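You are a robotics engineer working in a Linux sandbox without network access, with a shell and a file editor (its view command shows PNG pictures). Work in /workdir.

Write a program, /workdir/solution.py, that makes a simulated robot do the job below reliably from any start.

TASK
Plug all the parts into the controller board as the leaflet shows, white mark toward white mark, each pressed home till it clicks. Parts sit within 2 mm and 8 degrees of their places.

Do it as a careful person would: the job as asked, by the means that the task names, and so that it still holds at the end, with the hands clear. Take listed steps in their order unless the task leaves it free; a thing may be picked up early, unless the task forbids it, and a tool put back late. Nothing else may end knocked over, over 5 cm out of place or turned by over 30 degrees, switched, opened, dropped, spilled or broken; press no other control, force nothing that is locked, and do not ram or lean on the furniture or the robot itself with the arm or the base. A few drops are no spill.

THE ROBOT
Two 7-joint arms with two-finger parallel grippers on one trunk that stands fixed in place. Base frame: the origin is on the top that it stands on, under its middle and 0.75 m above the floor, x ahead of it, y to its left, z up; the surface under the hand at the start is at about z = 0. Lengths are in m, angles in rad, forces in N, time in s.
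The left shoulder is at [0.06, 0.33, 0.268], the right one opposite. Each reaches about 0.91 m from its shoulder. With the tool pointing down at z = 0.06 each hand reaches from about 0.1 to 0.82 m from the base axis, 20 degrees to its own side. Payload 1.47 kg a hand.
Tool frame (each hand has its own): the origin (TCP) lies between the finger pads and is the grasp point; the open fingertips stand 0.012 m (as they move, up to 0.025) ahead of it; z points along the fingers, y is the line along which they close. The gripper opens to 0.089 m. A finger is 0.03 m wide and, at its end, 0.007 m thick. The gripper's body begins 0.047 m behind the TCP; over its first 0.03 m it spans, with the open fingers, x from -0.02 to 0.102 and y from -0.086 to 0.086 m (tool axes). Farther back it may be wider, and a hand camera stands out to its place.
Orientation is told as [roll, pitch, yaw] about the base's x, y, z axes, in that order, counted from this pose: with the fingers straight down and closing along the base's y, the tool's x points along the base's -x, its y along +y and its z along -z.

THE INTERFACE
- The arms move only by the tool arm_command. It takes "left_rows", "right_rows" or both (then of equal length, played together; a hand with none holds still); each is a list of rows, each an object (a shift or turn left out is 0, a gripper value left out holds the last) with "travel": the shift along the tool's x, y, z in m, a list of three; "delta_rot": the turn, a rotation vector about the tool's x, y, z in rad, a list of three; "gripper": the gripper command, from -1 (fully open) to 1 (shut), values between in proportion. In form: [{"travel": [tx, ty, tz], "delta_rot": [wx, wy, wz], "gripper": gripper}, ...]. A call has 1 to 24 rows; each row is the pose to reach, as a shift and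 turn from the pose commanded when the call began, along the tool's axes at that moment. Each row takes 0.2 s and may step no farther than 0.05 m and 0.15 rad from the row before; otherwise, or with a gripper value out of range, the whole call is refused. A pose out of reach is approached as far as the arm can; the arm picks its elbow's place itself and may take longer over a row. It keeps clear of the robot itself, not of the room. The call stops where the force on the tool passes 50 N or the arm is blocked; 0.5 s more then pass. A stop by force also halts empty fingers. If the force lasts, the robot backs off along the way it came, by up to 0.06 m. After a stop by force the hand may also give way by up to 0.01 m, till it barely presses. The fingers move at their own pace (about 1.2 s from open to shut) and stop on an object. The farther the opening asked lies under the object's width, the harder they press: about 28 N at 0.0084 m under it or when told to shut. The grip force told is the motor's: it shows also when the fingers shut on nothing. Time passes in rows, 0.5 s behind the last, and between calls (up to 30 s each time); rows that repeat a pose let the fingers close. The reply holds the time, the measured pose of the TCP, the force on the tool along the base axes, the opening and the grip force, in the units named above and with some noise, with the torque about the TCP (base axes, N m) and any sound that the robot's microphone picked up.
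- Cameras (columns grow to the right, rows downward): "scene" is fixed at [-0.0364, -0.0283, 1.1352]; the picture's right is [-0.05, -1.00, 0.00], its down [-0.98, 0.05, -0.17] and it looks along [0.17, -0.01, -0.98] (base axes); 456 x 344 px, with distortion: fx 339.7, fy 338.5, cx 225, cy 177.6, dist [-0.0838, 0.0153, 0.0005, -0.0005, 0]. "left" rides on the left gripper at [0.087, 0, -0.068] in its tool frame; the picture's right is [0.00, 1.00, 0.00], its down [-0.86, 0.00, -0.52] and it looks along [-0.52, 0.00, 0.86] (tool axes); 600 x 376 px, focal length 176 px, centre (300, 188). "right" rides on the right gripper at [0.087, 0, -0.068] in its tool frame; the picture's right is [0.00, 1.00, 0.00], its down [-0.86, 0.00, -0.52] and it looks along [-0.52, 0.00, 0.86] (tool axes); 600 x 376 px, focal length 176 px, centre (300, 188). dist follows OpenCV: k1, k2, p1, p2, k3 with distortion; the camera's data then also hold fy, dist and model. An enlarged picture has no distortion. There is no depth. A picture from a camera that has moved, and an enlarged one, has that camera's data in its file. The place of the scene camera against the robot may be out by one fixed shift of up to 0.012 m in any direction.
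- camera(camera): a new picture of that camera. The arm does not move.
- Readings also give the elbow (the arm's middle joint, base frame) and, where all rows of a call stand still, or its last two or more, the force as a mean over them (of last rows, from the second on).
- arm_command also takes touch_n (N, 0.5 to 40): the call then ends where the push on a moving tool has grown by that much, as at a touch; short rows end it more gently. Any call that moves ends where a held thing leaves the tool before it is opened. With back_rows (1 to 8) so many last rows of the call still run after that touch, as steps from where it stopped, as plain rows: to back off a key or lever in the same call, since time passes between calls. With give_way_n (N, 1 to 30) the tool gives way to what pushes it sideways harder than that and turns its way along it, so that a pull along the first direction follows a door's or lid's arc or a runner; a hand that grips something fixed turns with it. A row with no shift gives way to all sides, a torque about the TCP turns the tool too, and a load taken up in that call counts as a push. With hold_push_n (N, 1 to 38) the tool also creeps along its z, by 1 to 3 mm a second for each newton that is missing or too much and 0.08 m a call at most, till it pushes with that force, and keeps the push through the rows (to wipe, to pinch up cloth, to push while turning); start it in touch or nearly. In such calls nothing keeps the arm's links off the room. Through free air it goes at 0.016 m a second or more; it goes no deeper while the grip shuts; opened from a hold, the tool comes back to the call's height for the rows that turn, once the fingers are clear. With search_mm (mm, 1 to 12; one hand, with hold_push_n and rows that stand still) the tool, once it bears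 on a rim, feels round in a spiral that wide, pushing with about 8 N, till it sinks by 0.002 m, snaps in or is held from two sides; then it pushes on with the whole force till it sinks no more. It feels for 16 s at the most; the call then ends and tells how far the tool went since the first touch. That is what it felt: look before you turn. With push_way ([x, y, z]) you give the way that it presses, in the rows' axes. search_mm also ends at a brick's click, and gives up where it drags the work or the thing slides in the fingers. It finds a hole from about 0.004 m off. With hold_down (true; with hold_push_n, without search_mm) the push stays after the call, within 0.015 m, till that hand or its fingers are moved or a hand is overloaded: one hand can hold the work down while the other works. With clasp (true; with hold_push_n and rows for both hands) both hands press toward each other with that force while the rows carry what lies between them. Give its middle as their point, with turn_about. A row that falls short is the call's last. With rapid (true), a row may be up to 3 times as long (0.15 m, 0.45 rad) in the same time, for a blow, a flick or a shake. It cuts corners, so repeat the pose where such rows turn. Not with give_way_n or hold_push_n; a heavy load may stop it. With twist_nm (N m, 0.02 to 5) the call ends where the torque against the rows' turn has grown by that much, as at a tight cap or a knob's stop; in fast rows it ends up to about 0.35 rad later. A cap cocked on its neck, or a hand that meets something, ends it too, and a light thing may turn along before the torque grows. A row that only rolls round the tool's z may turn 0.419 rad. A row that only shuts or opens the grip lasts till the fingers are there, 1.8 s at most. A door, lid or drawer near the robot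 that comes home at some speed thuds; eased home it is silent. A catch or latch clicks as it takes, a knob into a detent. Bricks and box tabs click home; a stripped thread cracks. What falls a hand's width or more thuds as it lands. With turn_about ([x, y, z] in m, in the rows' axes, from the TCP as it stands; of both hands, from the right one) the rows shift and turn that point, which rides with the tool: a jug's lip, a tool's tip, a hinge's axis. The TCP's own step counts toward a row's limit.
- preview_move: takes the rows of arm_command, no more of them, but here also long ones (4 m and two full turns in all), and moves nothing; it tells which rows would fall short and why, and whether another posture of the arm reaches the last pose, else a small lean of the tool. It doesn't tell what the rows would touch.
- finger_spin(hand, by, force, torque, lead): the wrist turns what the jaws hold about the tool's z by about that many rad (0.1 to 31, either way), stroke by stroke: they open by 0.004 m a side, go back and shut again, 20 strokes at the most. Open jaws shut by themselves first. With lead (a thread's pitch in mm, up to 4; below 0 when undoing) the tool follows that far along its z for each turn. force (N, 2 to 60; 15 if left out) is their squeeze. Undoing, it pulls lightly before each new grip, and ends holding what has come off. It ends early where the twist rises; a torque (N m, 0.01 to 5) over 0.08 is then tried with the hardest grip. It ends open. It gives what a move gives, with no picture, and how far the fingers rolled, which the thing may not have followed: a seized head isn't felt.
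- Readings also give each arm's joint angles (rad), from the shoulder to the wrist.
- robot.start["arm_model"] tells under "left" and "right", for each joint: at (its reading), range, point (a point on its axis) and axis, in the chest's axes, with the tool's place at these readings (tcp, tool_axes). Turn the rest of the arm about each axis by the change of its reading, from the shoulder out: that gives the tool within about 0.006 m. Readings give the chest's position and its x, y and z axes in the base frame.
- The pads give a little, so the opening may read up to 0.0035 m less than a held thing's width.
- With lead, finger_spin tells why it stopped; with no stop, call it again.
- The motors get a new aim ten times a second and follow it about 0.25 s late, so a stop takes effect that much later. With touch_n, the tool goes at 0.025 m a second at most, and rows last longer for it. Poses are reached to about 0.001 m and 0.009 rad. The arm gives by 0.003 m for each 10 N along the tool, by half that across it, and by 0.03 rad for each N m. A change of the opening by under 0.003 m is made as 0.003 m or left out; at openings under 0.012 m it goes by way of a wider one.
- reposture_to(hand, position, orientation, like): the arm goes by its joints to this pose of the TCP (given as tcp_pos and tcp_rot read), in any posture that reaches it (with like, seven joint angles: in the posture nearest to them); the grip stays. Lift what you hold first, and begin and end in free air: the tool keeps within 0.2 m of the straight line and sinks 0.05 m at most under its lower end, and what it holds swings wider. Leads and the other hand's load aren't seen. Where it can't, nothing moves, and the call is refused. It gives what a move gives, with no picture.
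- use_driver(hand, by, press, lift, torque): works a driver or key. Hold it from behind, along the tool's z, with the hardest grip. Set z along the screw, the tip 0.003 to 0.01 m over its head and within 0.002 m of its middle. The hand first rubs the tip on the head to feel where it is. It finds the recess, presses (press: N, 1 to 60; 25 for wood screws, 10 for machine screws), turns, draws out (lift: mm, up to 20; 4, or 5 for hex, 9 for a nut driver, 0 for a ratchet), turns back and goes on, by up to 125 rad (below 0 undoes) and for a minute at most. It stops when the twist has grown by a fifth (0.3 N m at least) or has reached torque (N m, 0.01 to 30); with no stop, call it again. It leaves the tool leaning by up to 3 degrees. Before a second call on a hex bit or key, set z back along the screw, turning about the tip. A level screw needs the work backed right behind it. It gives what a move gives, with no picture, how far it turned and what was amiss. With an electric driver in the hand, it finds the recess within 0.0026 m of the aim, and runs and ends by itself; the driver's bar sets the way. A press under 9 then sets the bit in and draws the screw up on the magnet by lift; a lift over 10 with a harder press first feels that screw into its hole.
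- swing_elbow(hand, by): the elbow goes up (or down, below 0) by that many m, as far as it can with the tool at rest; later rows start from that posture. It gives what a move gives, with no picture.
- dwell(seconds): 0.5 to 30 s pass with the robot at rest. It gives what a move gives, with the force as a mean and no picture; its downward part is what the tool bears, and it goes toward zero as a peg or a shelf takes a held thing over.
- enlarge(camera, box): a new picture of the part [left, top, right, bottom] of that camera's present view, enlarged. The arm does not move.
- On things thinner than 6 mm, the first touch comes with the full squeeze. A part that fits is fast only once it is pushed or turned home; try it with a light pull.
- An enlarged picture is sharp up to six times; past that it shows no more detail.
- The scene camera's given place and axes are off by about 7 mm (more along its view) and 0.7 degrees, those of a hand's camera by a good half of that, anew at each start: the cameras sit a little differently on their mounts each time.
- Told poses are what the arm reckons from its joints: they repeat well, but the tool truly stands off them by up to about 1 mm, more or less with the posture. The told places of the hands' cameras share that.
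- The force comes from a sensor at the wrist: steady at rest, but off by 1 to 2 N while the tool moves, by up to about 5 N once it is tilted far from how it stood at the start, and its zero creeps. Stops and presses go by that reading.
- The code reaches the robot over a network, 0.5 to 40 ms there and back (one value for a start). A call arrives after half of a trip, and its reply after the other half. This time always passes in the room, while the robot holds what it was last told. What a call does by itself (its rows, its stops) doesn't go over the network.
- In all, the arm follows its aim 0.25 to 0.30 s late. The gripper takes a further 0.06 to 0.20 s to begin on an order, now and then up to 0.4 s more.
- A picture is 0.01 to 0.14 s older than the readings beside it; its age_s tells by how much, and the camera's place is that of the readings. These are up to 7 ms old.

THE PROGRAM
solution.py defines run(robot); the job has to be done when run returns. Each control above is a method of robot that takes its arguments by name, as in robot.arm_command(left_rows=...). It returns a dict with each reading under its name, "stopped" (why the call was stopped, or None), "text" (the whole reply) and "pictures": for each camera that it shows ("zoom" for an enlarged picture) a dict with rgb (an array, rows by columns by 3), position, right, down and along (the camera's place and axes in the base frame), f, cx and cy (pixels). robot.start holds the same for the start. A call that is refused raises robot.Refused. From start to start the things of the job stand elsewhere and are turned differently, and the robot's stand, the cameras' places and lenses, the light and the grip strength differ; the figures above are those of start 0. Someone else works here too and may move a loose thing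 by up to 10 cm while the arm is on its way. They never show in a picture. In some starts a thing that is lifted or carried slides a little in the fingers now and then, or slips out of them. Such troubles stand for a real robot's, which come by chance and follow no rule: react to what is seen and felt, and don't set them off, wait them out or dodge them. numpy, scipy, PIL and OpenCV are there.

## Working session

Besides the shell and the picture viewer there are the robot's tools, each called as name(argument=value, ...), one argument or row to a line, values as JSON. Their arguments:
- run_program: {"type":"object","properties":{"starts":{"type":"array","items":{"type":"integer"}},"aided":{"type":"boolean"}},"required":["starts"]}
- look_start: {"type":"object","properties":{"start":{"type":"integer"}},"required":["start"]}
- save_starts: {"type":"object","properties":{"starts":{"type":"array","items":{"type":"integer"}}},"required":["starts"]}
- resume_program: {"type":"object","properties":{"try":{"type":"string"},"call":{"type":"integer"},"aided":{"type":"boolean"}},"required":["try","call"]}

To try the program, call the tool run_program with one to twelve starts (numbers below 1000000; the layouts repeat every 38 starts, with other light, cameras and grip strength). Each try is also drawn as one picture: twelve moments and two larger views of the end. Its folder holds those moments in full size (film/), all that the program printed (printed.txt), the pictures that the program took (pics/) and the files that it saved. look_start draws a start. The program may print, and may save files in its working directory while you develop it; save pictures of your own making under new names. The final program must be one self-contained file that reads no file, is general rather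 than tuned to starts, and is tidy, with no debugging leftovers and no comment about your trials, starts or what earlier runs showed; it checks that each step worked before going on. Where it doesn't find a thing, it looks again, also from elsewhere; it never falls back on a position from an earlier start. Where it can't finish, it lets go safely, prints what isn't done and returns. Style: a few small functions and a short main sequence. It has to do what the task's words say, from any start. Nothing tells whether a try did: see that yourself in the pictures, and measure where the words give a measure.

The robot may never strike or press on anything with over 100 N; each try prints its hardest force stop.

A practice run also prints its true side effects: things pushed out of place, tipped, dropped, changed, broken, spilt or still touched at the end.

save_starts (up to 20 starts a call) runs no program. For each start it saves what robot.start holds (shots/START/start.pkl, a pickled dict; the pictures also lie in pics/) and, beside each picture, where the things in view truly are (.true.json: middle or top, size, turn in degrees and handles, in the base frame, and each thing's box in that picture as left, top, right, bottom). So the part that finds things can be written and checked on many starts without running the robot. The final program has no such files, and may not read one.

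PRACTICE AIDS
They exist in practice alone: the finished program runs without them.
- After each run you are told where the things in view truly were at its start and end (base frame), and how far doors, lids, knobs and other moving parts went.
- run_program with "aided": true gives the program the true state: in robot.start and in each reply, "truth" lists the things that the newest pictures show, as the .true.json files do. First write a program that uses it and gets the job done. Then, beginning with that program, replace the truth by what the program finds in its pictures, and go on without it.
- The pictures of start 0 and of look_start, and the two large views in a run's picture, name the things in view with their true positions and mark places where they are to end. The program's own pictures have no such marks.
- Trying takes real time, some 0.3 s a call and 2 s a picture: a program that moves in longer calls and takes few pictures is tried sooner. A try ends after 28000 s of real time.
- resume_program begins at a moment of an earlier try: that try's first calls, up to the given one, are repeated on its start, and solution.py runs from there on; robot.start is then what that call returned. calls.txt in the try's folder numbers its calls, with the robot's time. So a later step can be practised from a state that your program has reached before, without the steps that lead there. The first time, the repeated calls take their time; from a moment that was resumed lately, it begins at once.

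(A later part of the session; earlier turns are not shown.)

```bash
cd /workdir && ls && wc -l src/*.py solution.py && cat dev/hooks.py | head -150 && cat mk.sh
```

```text
dev
lg.sh
mk.sh
pics
runs
shots
solution.py
src
st.py
start0
tl.py
    73 src/a_head.py
    54 src/b_kin.py
   148 src/c_parts.py
   130 src/d_view.py
   478 src/e_find.py
   312 src/f_plan.py
   273 src/g_arm.py
   271 src/h_job.py
  1835 solution.py
  3574 total


# ======== dev logging (not part of the final program)
import pickle, time, re, traceback
np.set_printoptions(precision=1, suppress=True, linewidth=200)
LOG = open('log.txt', 'w'); NOW = [0]; TRUTH = [None]; NPIC = [0]; BOARD = [None]
def log(*a): print(f'{NOW[0]:6.1f}', *a, file=LOG, flush=True)
class Spy:
    def __init__(s, r): s.r, s.start, s.Refused, s.n = r, r.start, r.Refused, 0
    def __getattr__(s, name):
        def f(**k):
            s.n += 1
            try: rep = getattr(s.r, name)(**k)
            except s.Refused as e: log('  REFUSED', name, e, np.array(k.get('like', [])), np.array(k.get('position', [])) * 1e3); raise
            NOW[0] = rep.get('time_s', NOW[0]); TRUTH[0] = rep.get('truth', TRUTH[0])
            side = k.get('hand') or ('left' if 'left_rows' in k else 'right' if 'right_rows' in k else None)
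            extra = ' | '.join(l for l in rep['text'].split('\n') if not re.match(r'(time_s|left_|right_|chest|\w+ joints allow)', l))
            if name in ('arm_command', 'reposture_to'):
                o = {a: b for a, b in k.items() if a in ('touch_n', 'hold_push_n', 'search_mm')}
                log(f'  #{s.n} {name[:3]} {side[0]}', np.array(rep[side + '_tcp_pos']) * 1e3, 'F', np.array(rep[side + '_force']), f"w {rep[side + '_grip_width'] * 1e3:.1f}", o or '',
                    str(np.array(rep[side + '_joint angles'])) + ('*' if np.abs(np.array(rep[side + '_joint angles']) - k['like']).max() > .3 else '') if 'like' in k else '', rep['stopped'] or '', extra[:300])
            elif name == 'preview_move' and 'every row' not in extra: log('  preview', extra[:300])
            return rep
        return f
def pdesc(p):
    T = p.pose; d = T[:3, 0] if T[2, 2] > .7 else T[:3, 2]
    return f"{p.kind.name} {p.middle() * 1e3} tilt {np.degrees(np.arccos(np.clip(T[2, 2], -1, 1))):.0f} dir {np.degrees(np.arctan2(d[1], d[0])):.0f} up {'xyz'[np.abs(T[2, :3]).argmax()]} m {p.margin:.0f}"
def tdesc(T): return f"({T[:3, 3] * 1e3} tilt {np.degrees(np.arcsin(np.clip(-T[2, 0], -1, 1))):.0f} yaw {np.degrees(np.arctan2(-T[0, 1], T[1, 1])):.0f})"
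def near_truth(point):
    if not TRUTH[0]: return ''
    T = TRUTH[0]; T = T['things'] if isinstance(T, dict) and 'things' in T else T
    if isinstance(T, dict): T = [t for v in T.values() for t in (v['things'] if isinstance(v, dict) else v)]
    T = [t for t in T if 'centre' in t]
    if not T: return ''
    t = min(T, key=lambda t: np.linalg.norm(t['centre'] - point)); return f"TRUE {t['name'][:12]} err {(point - t['centre']) * 1e3} yaw {t.get('yaw')} tilt {t.get('tilt')}"
def hook(owner, name, after=None, before=None):
    f = owner[name] if isinstance(owner, dict) else getattr(owner, name)
    def g(*a, **k):
        t = time.process_time()
        if before: before(*a, **k)
        try: r = f(*a, **k)
        except Trouble as e: log('!!', name, type(e).__name__, e if not isinstance(e, Barred) else tdesc(e.args[1])); raise
        if after: after(r, time.process_time() - t, *a, **k)
        return r
    owner.__setitem__(name, g) if isinstance(owner, dict) else setattr(owner, name, g)
def dump(name, views):
    pickle.dump([(v.arm.side, v.arm.mount, v.arm.cast, BOARD[0], v.told, v.focal, v.centre, cv2.imencode('.png', v.rgb)[1], v.opening) for v in views], open(name, 'wb'))
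def shot(view, tag):
    NPIC[0] += 1; dump(f'v{NPIC[0]:03}_{tag}.pkl', [view]); return NPIC[0]
def all_truth():
    T = TRUTH[0] or []; T = T['things'] if isinstance(T, dict) and 'things' in T else T
    if isinstance(T, dict): T = [t for v in T.values() for t in (v['things'] if isinstance(v, dict) else v)]
    return [t for t in T if 'centre' in t]
def before_seek(b, views): OLD[0] = list(b.loose); BOARD[0] = b.board
def after_seek(r, t, b, views):
    tag = 'survey' if len(views) == 4 else 'search'
    dump(f'{tag}{int(NOW[0])}.pkl', views); log(f'SEEK {tag} {t:.0f}s', len(b.loose), 'board', b.board[:3, 3] * 1e3, 'missing', [k.name for k in b.missing().elements()])
    if tag == 'survey': pickle.dump(((b.ground.astype('f2'), b.slopes.astype('f2')), b.level, b.board, [(p.kind.name, p.pose) for p in b.loose], [SOCKETS.index(s) for s in b.seated]), open(f'bench{int(NOW[0])}.pkl', 'wb'))
    else: pickle.dump((b.board, [(p.kind.name, p.pose) for p in OLD[0]], [SOCKETS.index(s) for s in b.seated], all_truth()), open(f'state{int(NOW[0])}.pkl', 'wb'))
    for p in b.loose:
        if p not in OLD[0]: log('    ' if tag == 'survey' else 'FOUND', pdesc(p), near_truth(p.middle()) if tag == 'search' else '')
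hook(Bench, 'seek', after_seek, before_seek)
hook(Bench, 'inspect', lambda r, t, b, p, v: log(f'INSPECT v{shot(v, "part")} {t:.1f}s', r, pdesc(p), 'q', np.array([a.belief(p.kind, p.pose) for a in p.patches]), near_truth(p.middle())))
hook(Planner, 'plan', lambda s, t, P: log(f'PLAN {t:.1f}s', P.kind.name, s and f"{s.grip.arm.side} c {s.cost:.1f} w {s.grip.width * 1e3:.1f} {tdesc(P.part.pose @ np.linalg.inv(s.grip.hold))} -> {'SEAT' if s.seats else 'spot'} {tdesc(s.goal @ np.linalg.inv(s.grip.hold))}"))
OLD = [None, None]
def after_sight(r, t, view, board, point):
    if r is not None: BOARD[0] = r
    log(f'SIGHT v{shot(view, "board")}', r is not None and (len(match_marks(view, find_marks(view, .15), r)[1]), (apply(r @ np.linalg.inv(board), point) - point) * 1e3),
        near_truth(apply(view.arm.tool, view.arm.load.min(0) / 2 + view.arm.load.max(0) / 2)) if len(view.arm.load) else '')
hook(globals(), 'sight_board', after_sight)
hook(Arm, 'insert', lambda r, t, arm, tool, depth: log('INSERT', r, 'click' if arm.clicked else 'silent', (arm.tool - tool)[:3, 3] * 1e3, np.degrees(rotvec(arm.tool[:3, :3] @ tool[:3, :3].T))), lambda arm, tool, depth: log('HOME', tool[:3, 3] * 1e3))
def before_take(job, part, grip, exactly): OLD[1:] = [grip, part]; log('TAKE', part.kind.name)
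hook(Job, 'take', None, before_take)
hook(globals(), 'calibrate', lambda r, t, arm, views, b: log('CAL', arm.side, arm.mount[:3, 3] * 1e3, rotvec(arm.mount[:3, :3]) * 1e3, r is not None and r[:3, 3] * 1e3))
for _n in ('advance', 'survey', 'search'): hook(Job, _n)
hook(Job, 'press', None, lambda j, p: log('PRESS top', (p.pose[2, 3] + p.kind.size[2] + reach(0)) * 1e3))
hook(Job, 'put_back', None, lambda *a: log('PUTBACK'))
hook(Job, 'fill', lambda r, t, job, s: log('FILLED', s.kind.name, f'cpu {time.process_time():.0f}', time.strftime('%H:%M'), s in job.seated))
class Enough(BaseException): pass
def cap(job, socket):
    if NOW[0] > CAP: raise Enough
CAP = 5000
_advance = Job.advance
Job.advance = lambda job, socket: cap(job, socket) or _advance(job, socket)
_run = run
def run(robot):
    try: _run(Spy(robot))
    except Enough: log('CAPPED')
    except Exception: log(traceback.format_exc()); raise
_look = Arm.look
def look(arm, point, zoom): LAST[0] = _look(arm, point, zoom); return LAST[0]
LAST = [None]; Arm.look = look
def after_twist(r, t, arm, kind, T):
    n = shot(LAST[0], 'held'); pickle.dump((kind.name, T), open(f'h{n:03}.pkl', 'wb'))
    log(f'TWIST v{n} {t:.1f}s', kind.name, 'by %.1f' % np.degrees(rotvec(r[:3, :3])[2]), 'to %.1f' % (np.degrees(rotvec((T @ r)[:3, :3])[2]) - 90), near_truth(apply(T, kind.middle)))
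hook(Arm, 'twist', after_twist)
#!/bin/bash
# mk.sh [extra dev files]: builds solution.py
cd /workdir; cat src/[a-h]_*.py "$@" > solution.py; python -c "import ast;ast.parse(open('solution.py').read())"; wc -l solution.py
```

run_program(
  starts=[114,118,121,124,127,130,135,140,145,149],
)

```text
start 114: the program ran to its end; ended at 1770 s after 1030 calls; force stops 0; side effects: none; picture: runs/032_start114/film.png
truly, at the start (base frame, m): plug-in relay middle [0.393, 0.216, 0.016], turned 5.0 degrees; plug-in relay middle [0.282, 0.244, 0.016], turned 30.0 degrees; plug-in relay middle [0.439, -0.232, 0.016], turned 134.0 degrees; smoothing capacitor middle [0.386, -0.195, 0.016], turned 159.0 degrees; smoothing capacitor middle [0.304, -0.344, 0.016], turned -68.0 degrees; two-way terminal plug middle [0.489, 0.408, 0.008], turned 18.0 degrees; three-way terminal plug middle [0.252, 0.394, 0.013], turned 35.0 degrees; four-way terminal plug middle [0.3, -0.238, 0.013], turned -154.0 degrees; yellow plug-in fuse middle [0.496, -0.115, 0.005], turned -171.0 degrees; red plug-in fuse middle [0.203, -0.413, 0.009], turned -24.0 degrees; motor driver module middle [0.297, 0.514, 0.008], turned -144.0 degrees; motor driver module middle [0.357, 0.281, 0.013], turned -129.0 degrees; processor module middle [0.061, -0.145, 0.008], turned -83.0 degrees; plug-in buzzer middle [0.372, -0.305, 0.015], turned 76.0 degrees; display module middle [0.224, 0.242, 0.014], turned -117.0 degrees; orange pointer knob middle [0.227, -0.252, 0.014], turned -179.0 degrees
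truly, at the end (base frame, m): plug-in relay middle [0.356, 0.08, 0.038], turned -90.0 degrees; plug-in relay middle [0.356, 0.03, 0.038], turned -90.0 degrees; plug-in relay middle [0.356, 0.13, 0.038], turned -90.0 degrees; smoothing capacitor middle [0.358, -0.035, 0.038], turned -91.0 degrees; smoothing capacitor middle [0.358, -0.09, 0.038], turned -89.0 degrees; two-way terminal plug middle [0.412, 0.13, 0.033], turned -90.0 degrees; three-way terminal plug middle [0.412, 0.08, 0.033], turned -90.0 degrees; four-way terminal plug middle [0.412, 0.025, 0.033], turned -90.0 degrees; yellow plug-in fuse middle [0.412, -0.038, 0.036], turned 90.0 degrees; red plug-in fuse middle [0.412, -0.092, 0.036], turned 90.0 degrees; motor driver module middle [0.303, 0.08, 0.032], turned -90.0 degrees; motor driver module middle [0.303, 0.13, 0.032], turned -90.0 degrees; processor module middle [0.303, -0.002, 0.029], turned -90.0 degrees; plug-in buzzer middle [0.303, -0.09, 0.03], turned -162.0 degrees; display module middle [0.252, 0.1, 0.03], turned -90.0 degrees; orange pointer knob middle [0.254, -0.075, 0.035], turned -90.0 degrees
the 2-way plug was not gripped
the 2-way plug is not where it seemed to be

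start 118: the program ran to its end; ended at 1562 s after 950 calls; force stops 0; side effects: none; picture: runs/032_start118/film.png
truly, at the start (base frame, m): plug-in relay middle [0.458, 0.298, 0.016], turned 2.0 degrees; plug-in relay middle [0.326, 0.315, 0.016], turned 12.0 degrees; plug-in relay middle [0.369, -0.231, 0.016], turned -26.0 degrees; smoothing capacitor middle [0.399, -0.08, 0.016], turned -4.0 degrees; smoothing capacitor middle [0.303, -0.353, 0.011], turned 49.0 degrees; two-way terminal plug middle [0.298, 0.359, 0.013], turned 45.0 degrees; three-way terminal plug middle [0.324, 0.577, 0.008], turned -28.0 degrees; four-way terminal plug middle [0.391, -0.139, 0.013], turned -109.0 degrees; yellow plug-in fuse middle [0.442, -0.104, 0.01], turned 20.0 degrees; red plug-in fuse middle [0.176, -0.18, 0.005], turned -25.0 degrees; motor driver module middle [0.135, 0.464, 0.008], turned 83.0 degrees; motor driver module middle [0.298, 0.502, 0.013], turned 45.0 degrees; plug-in buzzer middle [0.357, -0.277, 0.015], turned -126.0 degrees; orange pointer knob middle [0.169, -0.288, 0.009], turned 0.0 degrees; orange pointer knob middle [0.408, 0.383, 0.014], turned 3.0 degrees; team t-shirt middle [0.602, 0.362, 0.044], its own corners (two of the hem, then the upper outer ends) [[0.509, 0.355, 0.003], [0.612, 0.381, 0.002], [0.521, 0.238, 0.012], [0.534, 0.422, 0.001]], the middle of its top edge [0.711, 0.331, 0.004], 12% lying open
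truly, at the end (base frame, m): plug-in relay middle [0.37, 0.166, 0.038], turned -90.0 degrees; plug-in relay middle [0.37, 0.116, 0.038], turned -90.0 degrees; plug-in relay middle [0.37, 0.216, 0.038], turned -90.0 degrees; smoothing capacitor middle [0.372, 0.051, 0.038], turned -90.0 degrees; smoothing capacitor middle [0.372, -0.004, 0.038], turned -90.0 degrees; two-way terminal plug middle [0.426, 0.216, 0.033], turned -90.0 degrees; three-way terminal plug middle [0.426, 0.166, 0.033], turned -90.0 degrees; four-way terminal plug middle [0.426, 0.111, 0.033], turned -90.0 degrees; yellow plug-in fuse middle [0.426, 0.048, 0.036], turned 90.0 degrees; red plug-in fuse middle [0.426, -0.006, 0.036], turned 89.0 degrees; motor driver module middle [0.317, 0.166, 0.032], turned -90.0 degrees; motor driver module middle [0.317, 0.216, 0.032], turned -90.0 degrees; processor module middle [0.317, 0.084, 0.029], turned -90.0 degrees; plug-in buzzer middle [0.317, -0.004, 0.03], turned -127.0 degrees; display module middle [0.266, 0.186, 0.03], turned -90.0 degrees; orange pointer knob middle [0.268, 0.011, 0.035], turned -90.0 degrees
the 2-way plug was not gripped
the 2-way plug is not where it seemed to be
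a part has slipped out of the fingers
a part has shifted in the fingers

start 121: the program ran to its end; ended at 1566 s after 957 calls; force stops 0; side effects: none; picture: runs/032_start121/film.png
truly, at the start (base frame, m): plug-in relay middle [0.415, 0.035, 0.022], turned -90.0 degrees; plug-in relay middle [0.508, -0.114, 0.011], turned -18.0 degrees; plug-in relay middle [0.497, -0.541, 0.011], turned -45.0 degrees; smoothing capacitor middle [0.382, -0.396, 0.016], turned 18.0 degrees; smoothing capacitor middle [0.189, -0.653, 0.011], turned -22.0 degrees; two-way terminal plug middle [0.4, 0.258, 0.008], turned -111.0 degrees; three-way terminal plug middle [0.333, 0.276, 0.008], turned 143.0 degrees; four-way terminal plug middle [0.399, -0.518, 0.013], turned 41.0 degrees; yellow plug-in fuse middle [0.461, -0.338, 0.021], turned 91.0 degrees; red plug-in fuse middle [0.166, -0.484, 0.005], turned 56.0 degrees; motor driver module middle [0.286, 0.18, 0.013], turned 7.0 degrees; motor driver module middle [0.269, 0.217, 0.013], turned 91.0 degrees; processor module middle [0.156, -0.206, 0.008], turned 142.0 degrees; plug-in buzzer middle [0.304, -0.459, 0.015], turned 46.0 degrees; display module middle [0.159, -0.112, 0.01], turned 39.0 degrees; orange pointer knob middle [0.076, -0.544, 0.009], turned 71.0 degrees
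truly, at the end (base frame, m): plug-in relay middle [0.356, -0.07, 0.038], turned -90.0 degrees; plug-in relay middle [0.356, -0.12, 0.038], turned -90.0 degrees; plug-in relay middle [0.356, -0.17, 0.038], turned -90.0 degrees; smoothing capacitor middle [0.358, -0.235, 0.038], turned -89.0 degrees; smoothing capacitor middle [0.358, -0.29, 0.038], turned -91.0 degrees; two-way terminal plug middle [0.412, -0.07, 0.033], turned -90.0 degrees; three-way terminal plug middle [0.412, -0.12, 0.033], turned -90.0 degrees; four-way terminal plug middle [0.412, -0.175, 0.033], turned -90.0 degrees; yellow plug-in fuse middle [0.412, -0.238, 0.036], turned 90.0 degrees; red plug-in fuse middle [0.412, -0.292, 0.036], turned 90.0 degrees; motor driver module middle [0.303, -0.12, 0.032], turned -90.0 degrees; motor driver module middle [0.303, -0.07, 0.032], turned -90.0 degrees; processor module middle [0.303, -0.202, 0.029], turned -90.0 degrees; plug-in buzzer middle [0.303, -0.29, 0.03], turned 104.0 degrees; display module middle [0.252, -0.1, 0.03], turned -90.0 degrees; orange pointer knob middle [0.254, -0.275, 0.035], turned -90.0 degrees
the buzzer was not gripped
the buzzer is not where it seemed to be

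start 124: the program ran to its end; ended at 1474 s after 880 calls; force stops 0; side effects: none; picture: runs/032_start124/film.png
truly, at the start (base frame, m): plug-in relay middle [0.445, 0.404, 0.016], turned -77.0 degrees; plug-in relay middle [0.278, 0.43, 0.016], turned -4.0 degrees; plug-in relay middle [0.502, -0.231, 0.011], turned 50.0 degrees; smoothing capacitor middle [0.39, -0.007, 0.016], turned 44.0 degrees; smoothing capacitor middle [0.33, -0.118, 0.016], turned 113.0 degrees; two-way terminal plug middle [0.382, 0.472, 0.013], turned -37.0 degrees; three-way terminal plug middle [0.241, 0.582, 0.013], turned -61.0 degrees; four-way terminal plug middle [0.489, -0.102, 0.008], turned 10.0 degrees; yellow plug-in fuse middle [0.298, -0.007, 0.01], turned -156.0 degrees; red plug-in fuse middle [0.137, -0.182, 0.005], turned 46.0 degrees; motor driver module middle [0.328, 0.624, 0.013], turned 35.0 degrees; motor driver module middle [0.172, 0.494, 0.008], turned 121.0 degrees; processor module middle [0.15, 0.052, 0.008], turned -138.0 degrees; plug-in buzzer middle [0.435, -0.06, 0.015], turned -106.0 degrees; display module middle [0.162, 0.167, 0.01], turned -50.0 degrees; orange pointer knob middle [0.132, -0.096, 0.009], turned 153.0 degrees
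truly, at the end (base frame, m): plug-in relay middle [0.356, 0.33, 0.038], turned -90.0 degrees; plug-in relay middle [0.356, 0.23, 0.038], turned -90.0 degrees; plug-in relay middle [0.356, 0.28, 0.038], turned -90.0 degrees; smoothing capacitor middle [0.358, 0.165, 0.038], turned -92.0 degrees; smoothing capacitor middle [0.358, 0.11, 0.038], turned -91.0 degrees; two-way terminal plug middle [0.412, 0.33, 0.033], turned -90.0 degrees; three-way terminal plug middle [0.412, 0.28, 0.033], turned -90.0 degrees; four-way terminal plug middle [0.412, 0.225, 0.033], turned -91.0 degrees; yellow plug-in fuse middle [0.412, 0.162, 0.036], turned 90.0 degrees; red plug-in fuse middle [0.412, 0.108, 0.036], turned 90.0 degrees; motor driver module middle [0.303, 0.33, 0.032], turned -90.0 degrees; motor driver module middle [0.303, 0.28, 0.032], turned -90.0 degrees; processor module middle [0.303, 0.198, 0.029], turned -90.0 degrees; plug-in buzzer middle [0.303, 0.11, 0.03], turned -108.0 degrees; display module middle [0.252, 0.3, 0.03], turned -90.0 degrees; orange pointer knob middle [0.254, 0.195, 0.035], turned -90.0 degrees

start 127: the program ran to its end; ended at 1439 s after 867 calls; force stops 0; side effects: none; picture: runs/032_start127/film.png
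truly, at the start (base frame, m): plug-in relay middle [0.448, 0.454, 0.016], turned 99.0 degrees; plug-in relay middle [0.362, 0.443, 0.016], turned -96.0 degrees; plug-in relay middle [0.396, -0.149, 0.016], turned -90.0 degrees; smoothing capacitor middle [0.415, 0.005, 0.023], turned -90.0 degrees; smoothing capacitor middle [0.137, -0.238, 0.011], turned 80.0 degrees; two-way terminal plug middle [0.371, 0.557, 0.013], turned 28.0 degrees; three-way terminal plug middle [0.285, 0.53, 0.013], turned 128.0 degrees; four-way terminal plug middle [0.441, -0.061, 0.013], turned 49.0 degrees; yellow plug-in fuse middle [0.33, 0.005, 0.021], turned -90.0 degrees; red plug-in fuse middle [0.134, -0.062, 0.005], turned -163.0 degrees; motor driver module middle [0.293, 0.659, 0.008], turned -6.0 degrees; motor driver module middle [0.222, 0.571, 0.013], turned 21.0 degrees; processor module middle [0.245, 0.005, 0.013], turned -90.0 degrees; plug-in buzzer middle [0.387, -0.055, 0.015], turned 25.0 degrees; display module middle [0.241, 0.424, 0.014], turned -180.0 degrees; orange pointer knob middle [0.23, -0.07, 0.014], turned -118.0 degrees
truly, at the end (base frame, m): plug-in relay middle [0.356, 0.33, 0.038], turned -90.0 degrees; plug-in relay middle [0.356, 0.23, 0.038], turned -90.0 degrees; plug-in relay middle [0.356, 0.28, 0.038], turned -90.0 degrees; smoothing capacitor middle [0.358, 0.165, 0.038], turned -91.0 degrees; smoothing capacitor middle [0.358, 0.11, 0.038], turned -89.0 degrees; two-way terminal plug middle [0.412, 0.33, 0.033], turned -90.0 degrees; three-way terminal plug middle [0.412, 0.28, 0.033], turned -90.0 degrees; four-way terminal plug middle [0.412, 0.225, 0.033], turned -90.0 degrees; yellow plug-in fuse middle [0.412, 0.162, 0.036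], turned -90.0 degrees; red plug-in fuse middle [0.412, 0.108, 0.036], turned 90.0 degrees; motor driver module middle [0.303, 0.28, 0.032], turned -90.0 degrees; motor driver module middle [0.303, 0.33, 0.032], turned -89.0 degrees; processor module middle [0.303, 0.198, 0.029], turned -90.0 degrees; plug-in buzzer middle [0.303, 0.11, 0.03], turned -96.0 degrees; display module middle [0.252, 0.3, 0.03], turned -90.0 degrees; orange pointer knob middle [0.254, 0.195, 0.035], turned -89.0 degrees

start 130: the program ran to its end; ended at 1669 s after 986 calls; force stops 1, the hardest at 62 N; side effects: none; picture: runs/032_start130/film.png
truly, at the start (base frame, m): plug-in relay middle [0.347, 0.15, 0.016], turned -129.0 degrees; plug-in relay middle [0.306, 0.127, 0.016], turned -2.0 degrees; plug-in relay middle [0.443, -0.398, 0.016], turned 36.0 degrees; smoothing capacitor middle [0.379, -0.269, 0.016], turned -94.0 degrees; smoothing capacitor middle [0.257, -0.553, 0.011], turned 13.0 degrees; two-way terminal plug middle [0.37, 0.326, 0.013], turned -96.0 degrees; three-way terminal plug middle [0.269, 0.195, 0.013], turned 92.0 degrees; four-way terminal plug middle [0.489, -0.473, 0.008], turned 68.0 degrees; yellow plug-in fuse middle [0.48, -0.291, 0.009], turned 87.0 degrees; red plug-in fuse middle [0.125, -0.462, 0.005], turned 30.0 degrees; motor driver module middle [0.309, 0.388, 0.008], turned -147.0 degrees; motor driver module middle [0.283, 0.242, 0.013], turned 121.0 degrees; plug-in buzzer middle [0.363, -0.456, 0.015], turned 152.0 degrees; display module middle [0.124, 0.105, 0.009], turned -12.0 degrees; orange pointer knob middle [0.253, -0.34, 0.014], turned 163.0 degrees; orange pointer knob middle [0.374, 0.246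, 0.014], turned -104.0 degrees
truly, at the end (base frame, m): plug-in relay middle [0.355, -0.021, 0.038], turned -91.0 degrees; plug-in relay middle [0.354, -0.071, 0.038], turned -91.0 degrees; plug-in relay middle [0.356, 0.029, 0.038], turned -91.0 degrees; smoothing capacitor middle [0.355, -0.136, 0.038], turned -90.0 degrees; smoothing capacitor middle [0.354, -0.191, 0.038], turned -93.0 degrees; two-way terminal plug middle [0.412, 0.028, 0.033], turned -91.0 degrees; three-way terminal plug middle [0.41, -0.022, 0.033], turned -91.0 degrees; four-way terminal plug middle [0.41, -0.077, 0.033], turned -91.0 degrees; yellow plug-in fuse middle [0.409, -0.14, 0.036], turned 89.0 degrees; red plug-in fuse middle [0.409, -0.194, 0.036], turned 90.0 degrees; motor driver module middle [0.302, -0.021, 0.032], turned -91.0 degrees; motor driver module middle [0.303, 0.029, 0.032], turned -91.0 degrees; processor module middle [0.301, -0.103, 0.029], turned -91.0 degrees; plug-in buzzer middle [0.299, -0.191, 0.03], turned 118.0 degrees; display module middle [0.251, 0.0, 0.03], turned -91.0 degrees; orange pointer knob middle [0.251, -0.175, 0.035], turned -91.0 degrees

start 135: the program ran to its end; ended at 2072 s after 1263 calls; force stops 1, the hardest at 50 N; side effects: none; picture: runs/032_start135/film.png
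truly, at the start (base frame, m): plug-in relay middle [0.494, 0.34, 0.012], turned -177.0 degrees; plug-in relay middle [0.27, 0.332, 0.016], turned -43.0 degrees; plug-in relay middle [0.487, -0.179, 0.011], turned 82.0 degrees; smoothing capacitor middle [0.395, -0.078, 0.016], turned -3.0 degrees; smoothing capacitor middle [0.322, -0.203, 0.016], turned -124.0 degrees; two-way terminal plug middle [0.458, 0.559, 0.008], turned 127.0 degrees; three-way terminal plug middle [0.26, 0.465, 0.013], turned -56.0 degrees; four-way terminal plug middle [0.439, -0.138, 0.013], turned 104.0 degrees; yellow plug-in fuse middle [0.488, -0.012, 0.005], turned 76.0 degrees; red plug-in fuse middle [0.174, -0.171, 0.005], turned 89.0 degrees; motor driver module middle [0.333, 0.417, 0.013], turned 20.0 degrees; motor driver module middle [0.229, 0.516, 0.013], turned 92.0 degrees; processor module middle [0.245, -0.095, 0.013], turned -90.0 degrees; plug-in buzzer middle [0.345, -0.147, 0.015], turned -59.0 degrees; display module middle [0.139, 0.247, 0.009], turned -176.0 degrees; orange pointer knob middle [0.353, 0.366, 0.014], turned 113.0 degrees
truly, at the end (base frame, m): plug-in relay middle [0.356, 0.18, 0.038], turned -90.0 degrees; plug-in relay middle [0.356, 0.13, 0.038], turned -90.0 degrees; plug-in relay middle [0.356, 0.23, 0.038], turned -90.0 degrees; smoothing capacitor middle [0.358, 0.01, 0.038], turned -92.0 degrees; smoothing capacitor middle [0.358, 0.065, 0.038], turned -91.0 degrees; two-way terminal plug middle [0.412, 0.23, 0.033], turned -90.0 degrees; three-way terminal plug middle [0.412, 0.18, 0.033], turned -90.0 degrees; four-way terminal plug middle [0.412, 0.125, 0.033], turned -90.0 degrees; yellow plug-in fuse middle [0.412, 0.062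, 0.036], turned 90.0 degrees; red plug-in fuse middle [0.412, 0.008, 0.036], turned -90.0 degrees; motor driver module middle [0.303, 0.18, 0.032], turned -90.0 degrees; motor driver module middle [0.303, 0.23, 0.032], turned -89.0 degrees; processor module middle [0.303, 0.098, 0.029], turned -90.0 degrees; plug-in buzzer middle [0.303, 0.01, 0.03], turned -61.0 degrees; display module middle [0.252, 0.2, 0.03], turned -90.0 degrees; orange pointer knob middle [0.254, 0.025, 0.035], turned -91.0 degrees
the 3-way plug was not gripped
the 3-way plug is not where it seemed to be
no yellow fuse is in sight and in reach
no yellow fuse is in sight and in reach

start 140: the program ran to its end; ended at 1535 s after 882 calls; force stops 0; side effects: none; picture: runs/032_start140/film.png
truly, at the start (base frame, m): plug-in relay middle [0.415, 0.235, 0.022], turned -90.0 degrees; plug-in relay middle [0.32, 0.209, 0.016], turned -124.0 degrees; plug-in relay middle [0.488, -0.382, 0.011], turned 178.0 degrees; smoothing capacitor middle [0.383, -0.166, 0.016], turned 177.0 degrees; smoothing capacitor middle [0.33, -0.345, 0.023], turned -90.0 degrees; two-way terminal plug middle [0.431, 0.271, 0.013], turned -123.0 degrees; three-way terminal plug middle [0.236, 0.421, 0.013], turned -69.0 degrees; four-way terminal plug middle [0.406, -0.226, 0.013], turned 121.0 degrees; yellow plug-in fuse middle [0.49, -0.066, 0.005], turned -84.0 degrees; red plug-in fuse middle [0.216, -0.348, 0.01], turned 114.0 degrees; motor driver module middle [0.357, 0.452, 0.008], turned 5.0 degrees; motor driver module middle [0.33, 0.316, 0.013], turned -88.0 degrees; processor module middle [0.126, -0.158, 0.008], turned -91.0 degrees; plug-in buzzer middle [0.305, -0.247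, 0.015], turned 89.0 degrees; display module middle [0.245, 0.235, 0.014], turned -90.0 degrees; orange pointer knob middle [0.245, -0.27, 0.014], turned -90.0 degrees
truly, at the end (base frame, m): plug-in relay middle [0.356, 0.13, 0.038], turned -90.0 degrees; plug-in relay middle [0.356, 0.08, 0.038], turned -90.0 degrees; plug-in relay middle [0.356, 0.03, 0.038], turned -90.0 degrees; smoothing capacitor middle [0.358, -0.09, 0.038], turned -90.0 degrees; smoothing capacitor middle [0.358, -0.035, 0.038], turned -90.0 degrees; two-way terminal plug middle [0.412, 0.13, 0.033], turned -90.0 degrees; three-way terminal plug middle [0.412, 0.08, 0.033], turned -90.0 degrees; four-way terminal plug middle [0.412, 0.025, 0.033], turned -90.0 degrees; yellow plug-in fuse middle [0.412, -0.038, 0.036], turned 90.0 degrees; red plug-in fuse middle [0.412, -0.092, 0.036], turned 90.0 degrees; motor driver module middle [0.303, 0.08, 0.032], turned -90.0 degrees; motor driver module middle [0.303, 0.13, 0.032], turned -90.0 degrees; processor module middle [0.303, -0.002, 0.029], turned -90.0 degrees; plug-in buzzer middle [0.303, -0.09, 0.03], turned -61.0 degrees; display module middle [0.252, 0.1, 0.03], turned -90.0 degrees; orange pointer knob middle [0.254, -0.005, 0.035], turned -90.0 degrees
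the relay was not gripped

start 145: the program ran to its end; ended at 1626 s after 963 calls; force stops 0; side effects: none; picture: runs/032_start145/film.png
truly, at the start (base frame, m): plug-in relay middle [0.308, 0.33, 0.016], turned -84.0 degrees; plug-in relay middle [0.353, 0.338, 0.016], turned -123.0 degrees; plug-in relay middle [0.441, -0.207, 0.016], turned -116.0 degrees; smoothing capacitor middle [0.385, -0.127, 0.016], turned 53.0 degrees; smoothing capacitor middle [0.333, -0.284, 0.016], turned 45.0 degrees; two-way terminal plug middle [0.455, 0.438, 0.013], turned -127.0 degrees; three-way terminal plug middle [0.304, 0.458, 0.013], turned -72.0 degrees; four-way terminal plug middle [0.358, -0.237, 0.013], turned -177.0 degrees; yellow plug-in fuse middle [0.442, -0.082, 0.01], turned -25.0 degrees; red plug-in fuse middle [0.174, -0.298, 0.005], turned -177.0 degrees; motor driver module middle [0.376, 0.415, 0.013], turned -100.0 degrees; motor driver module middle [0.235, 0.443, 0.013], turned -16.0 degrees; processor module middle [0.137, -0.015, 0.008], turned -115.0 degrees; plug-in buzzer middle [0.439, -0.141, 0.015], turned 38.0 degrees; display module middle [0.171, 0.358, 0.009], turned -83.0 degrees; orange pointer knob middle [0.132, -0.139, 0.009], turned -84.0 degrees
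truly, at the end (base frame, m): plug-in relay middle [0.37, 0.116, 0.038], turned -90.0 degrees; plug-in relay middle [0.37, 0.166, 0.038], turned -90.0 degrees; plug-in relay middle [0.37, 0.216, 0.038], turned -90.0 degrees; smoothing capacitor middle [0.372, -0.004, 0.038], turned -88.0 degrees; smoothing capacitor middle [0.372, 0.051, 0.038], turned -91.0 degrees; two-way terminal plug middle [0.426, 0.215, 0.033], turned -90.0 degrees; three-way terminal plug middle [0.426, 0.165, 0.033], turned -90.0 degrees; four-way terminal plug middle [0.426, 0.11, 0.033], turned -90.0 degrees; yellow plug-in fuse middle [0.426, 0.047, 0.036], turned 89.0 degrees; red plug-in fuse middle [0.426, -0.007, 0.036], turned 90.0 degrees; motor driver module middle [0.317, 0.216, 0.032], turned -90.0 degrees; motor driver module middle [0.317, 0.166, 0.032], turned -90.0 degrees; processor module middle [0.317, 0.084, 0.029], turned -90.0 degrees; plug-in buzzer middle [0.317, -0.004, 0.03], turned 97.0 degrees; display module middle [0.266, 0.186, 0.03], turned -90.0 degrees; orange pointer knob middle [0.268, 0.081, 0.035], turned -90.0 degrees
the capacitor was not gripped
the capacitor is not where it seemed to be

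start 149: the program ran to its end; ended at 1045 s after 568 calls; force stops 0; side effects: none; picture: runs/032_start149/film.png
truly, at the start (base frame, m): plug-in relay middle [0.442, 0.437, 0.016], turned -20.0 degrees; plug-in relay middle [0.306, 0.422, 0.016], turned 139.0 degrees; plug-in relay middle [0.397, -0.055, 0.016], turned 178.0 degrees; smoothing capacitor middle [0.408, -0.008, 0.016], turned -140.0 degrees; smoothing capacitor middle [0.304, -0.162, 0.016], turned 53.0 degrees; two-way terminal plug middle [0.423, 0.621, 0.013], turned 165.0 degrees; three-way terminal plug middle [0.118, 0.504, 0.008], turned 54.0 degrees; four-way terminal plug middle [0.453, -0.038, 0.013], turned 90.0 degrees; yellow plug-in fuse middle [0.279, 0.025, 0.01], turned 119.0 degrees; red plug-in fuse middle [0.063, -0.087, 0.005], turned 165.0 degrees; motor driver module middle [0.316, 0.56, 0.013], turned 169.0 degrees; motor driver module middle [0.269, 0.615, 0.013], turned -46.0 degrees; processor module middle [0.255, -0.054, 0.013], turned -141.0 degrees; plug-in buzzer middle [0.356, -0.081, 0.015], turned -24.0 degrees; display module middle [0.223, 0.448, 0.014], turned -69.0 degrees; orange pointer knob middle [0.093, -0.151, 0.009], turned -70.0 degrees
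truly, at the end (base frame, m): plug-in relay middle [0.442, 0.437, 0.016], turned -20.0 degrees; plug-in relay middle [0.306, 0.422, 0.016], turned 138.0 degrees; plug-in relay middle [0.397, -0.055, 0.016], turned 178.0 degrees; smoothing capacitor middle [0.408, -0.008, 0.016], turned -140.0 degrees; smoothing capacitor middle [0.304, -0.162, 0.016], turned 53.0 degrees; two-way terminal plug middle [0.412, 0.33, 0.033], turned -90.0 degrees; three-way terminal plug middle [0.412, 0.28, 0.033], turned -90.0 degrees; four-way terminal plug middle [0.412, 0.225, 0.033], turned -90.0 degrees; yellow plug-in fuse middle [0.412, 0.162, 0.036], turned 90.0 degrees; red plug-in fuse middle [-0.026, -0.092, 0.005], turned 173.0 degrees; motor driver module middle [0.316, 0.56, 0.013], turned 169.0 degrees; motor driver module middle [0.269, 0.615, 0.013], turned -46.0 degrees; processor module middle [0.255, -0.054, 0.013], turned -141.0 degrees; plug-in buzzer middle [0.356, -0.081, 0.015], turned -24.0 degrees; display module middle [0.223, 0.448, 0.014], turned -69.0 degrees; orange pointer knob middle [0.093, -0.151, 0.009], turned -70.0 degrees
a part has slipped out of the fingers
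the red fuse was not gripped
the red fuse is not where it seemed to be
the red fuse was not gripped
no red fuse is in sight and in reach
Not plugged in: red fuse, relay, relay, relay, capacitor, capacitor, motor driver, motor driver, buzzer, processor, knob, knob, display
```

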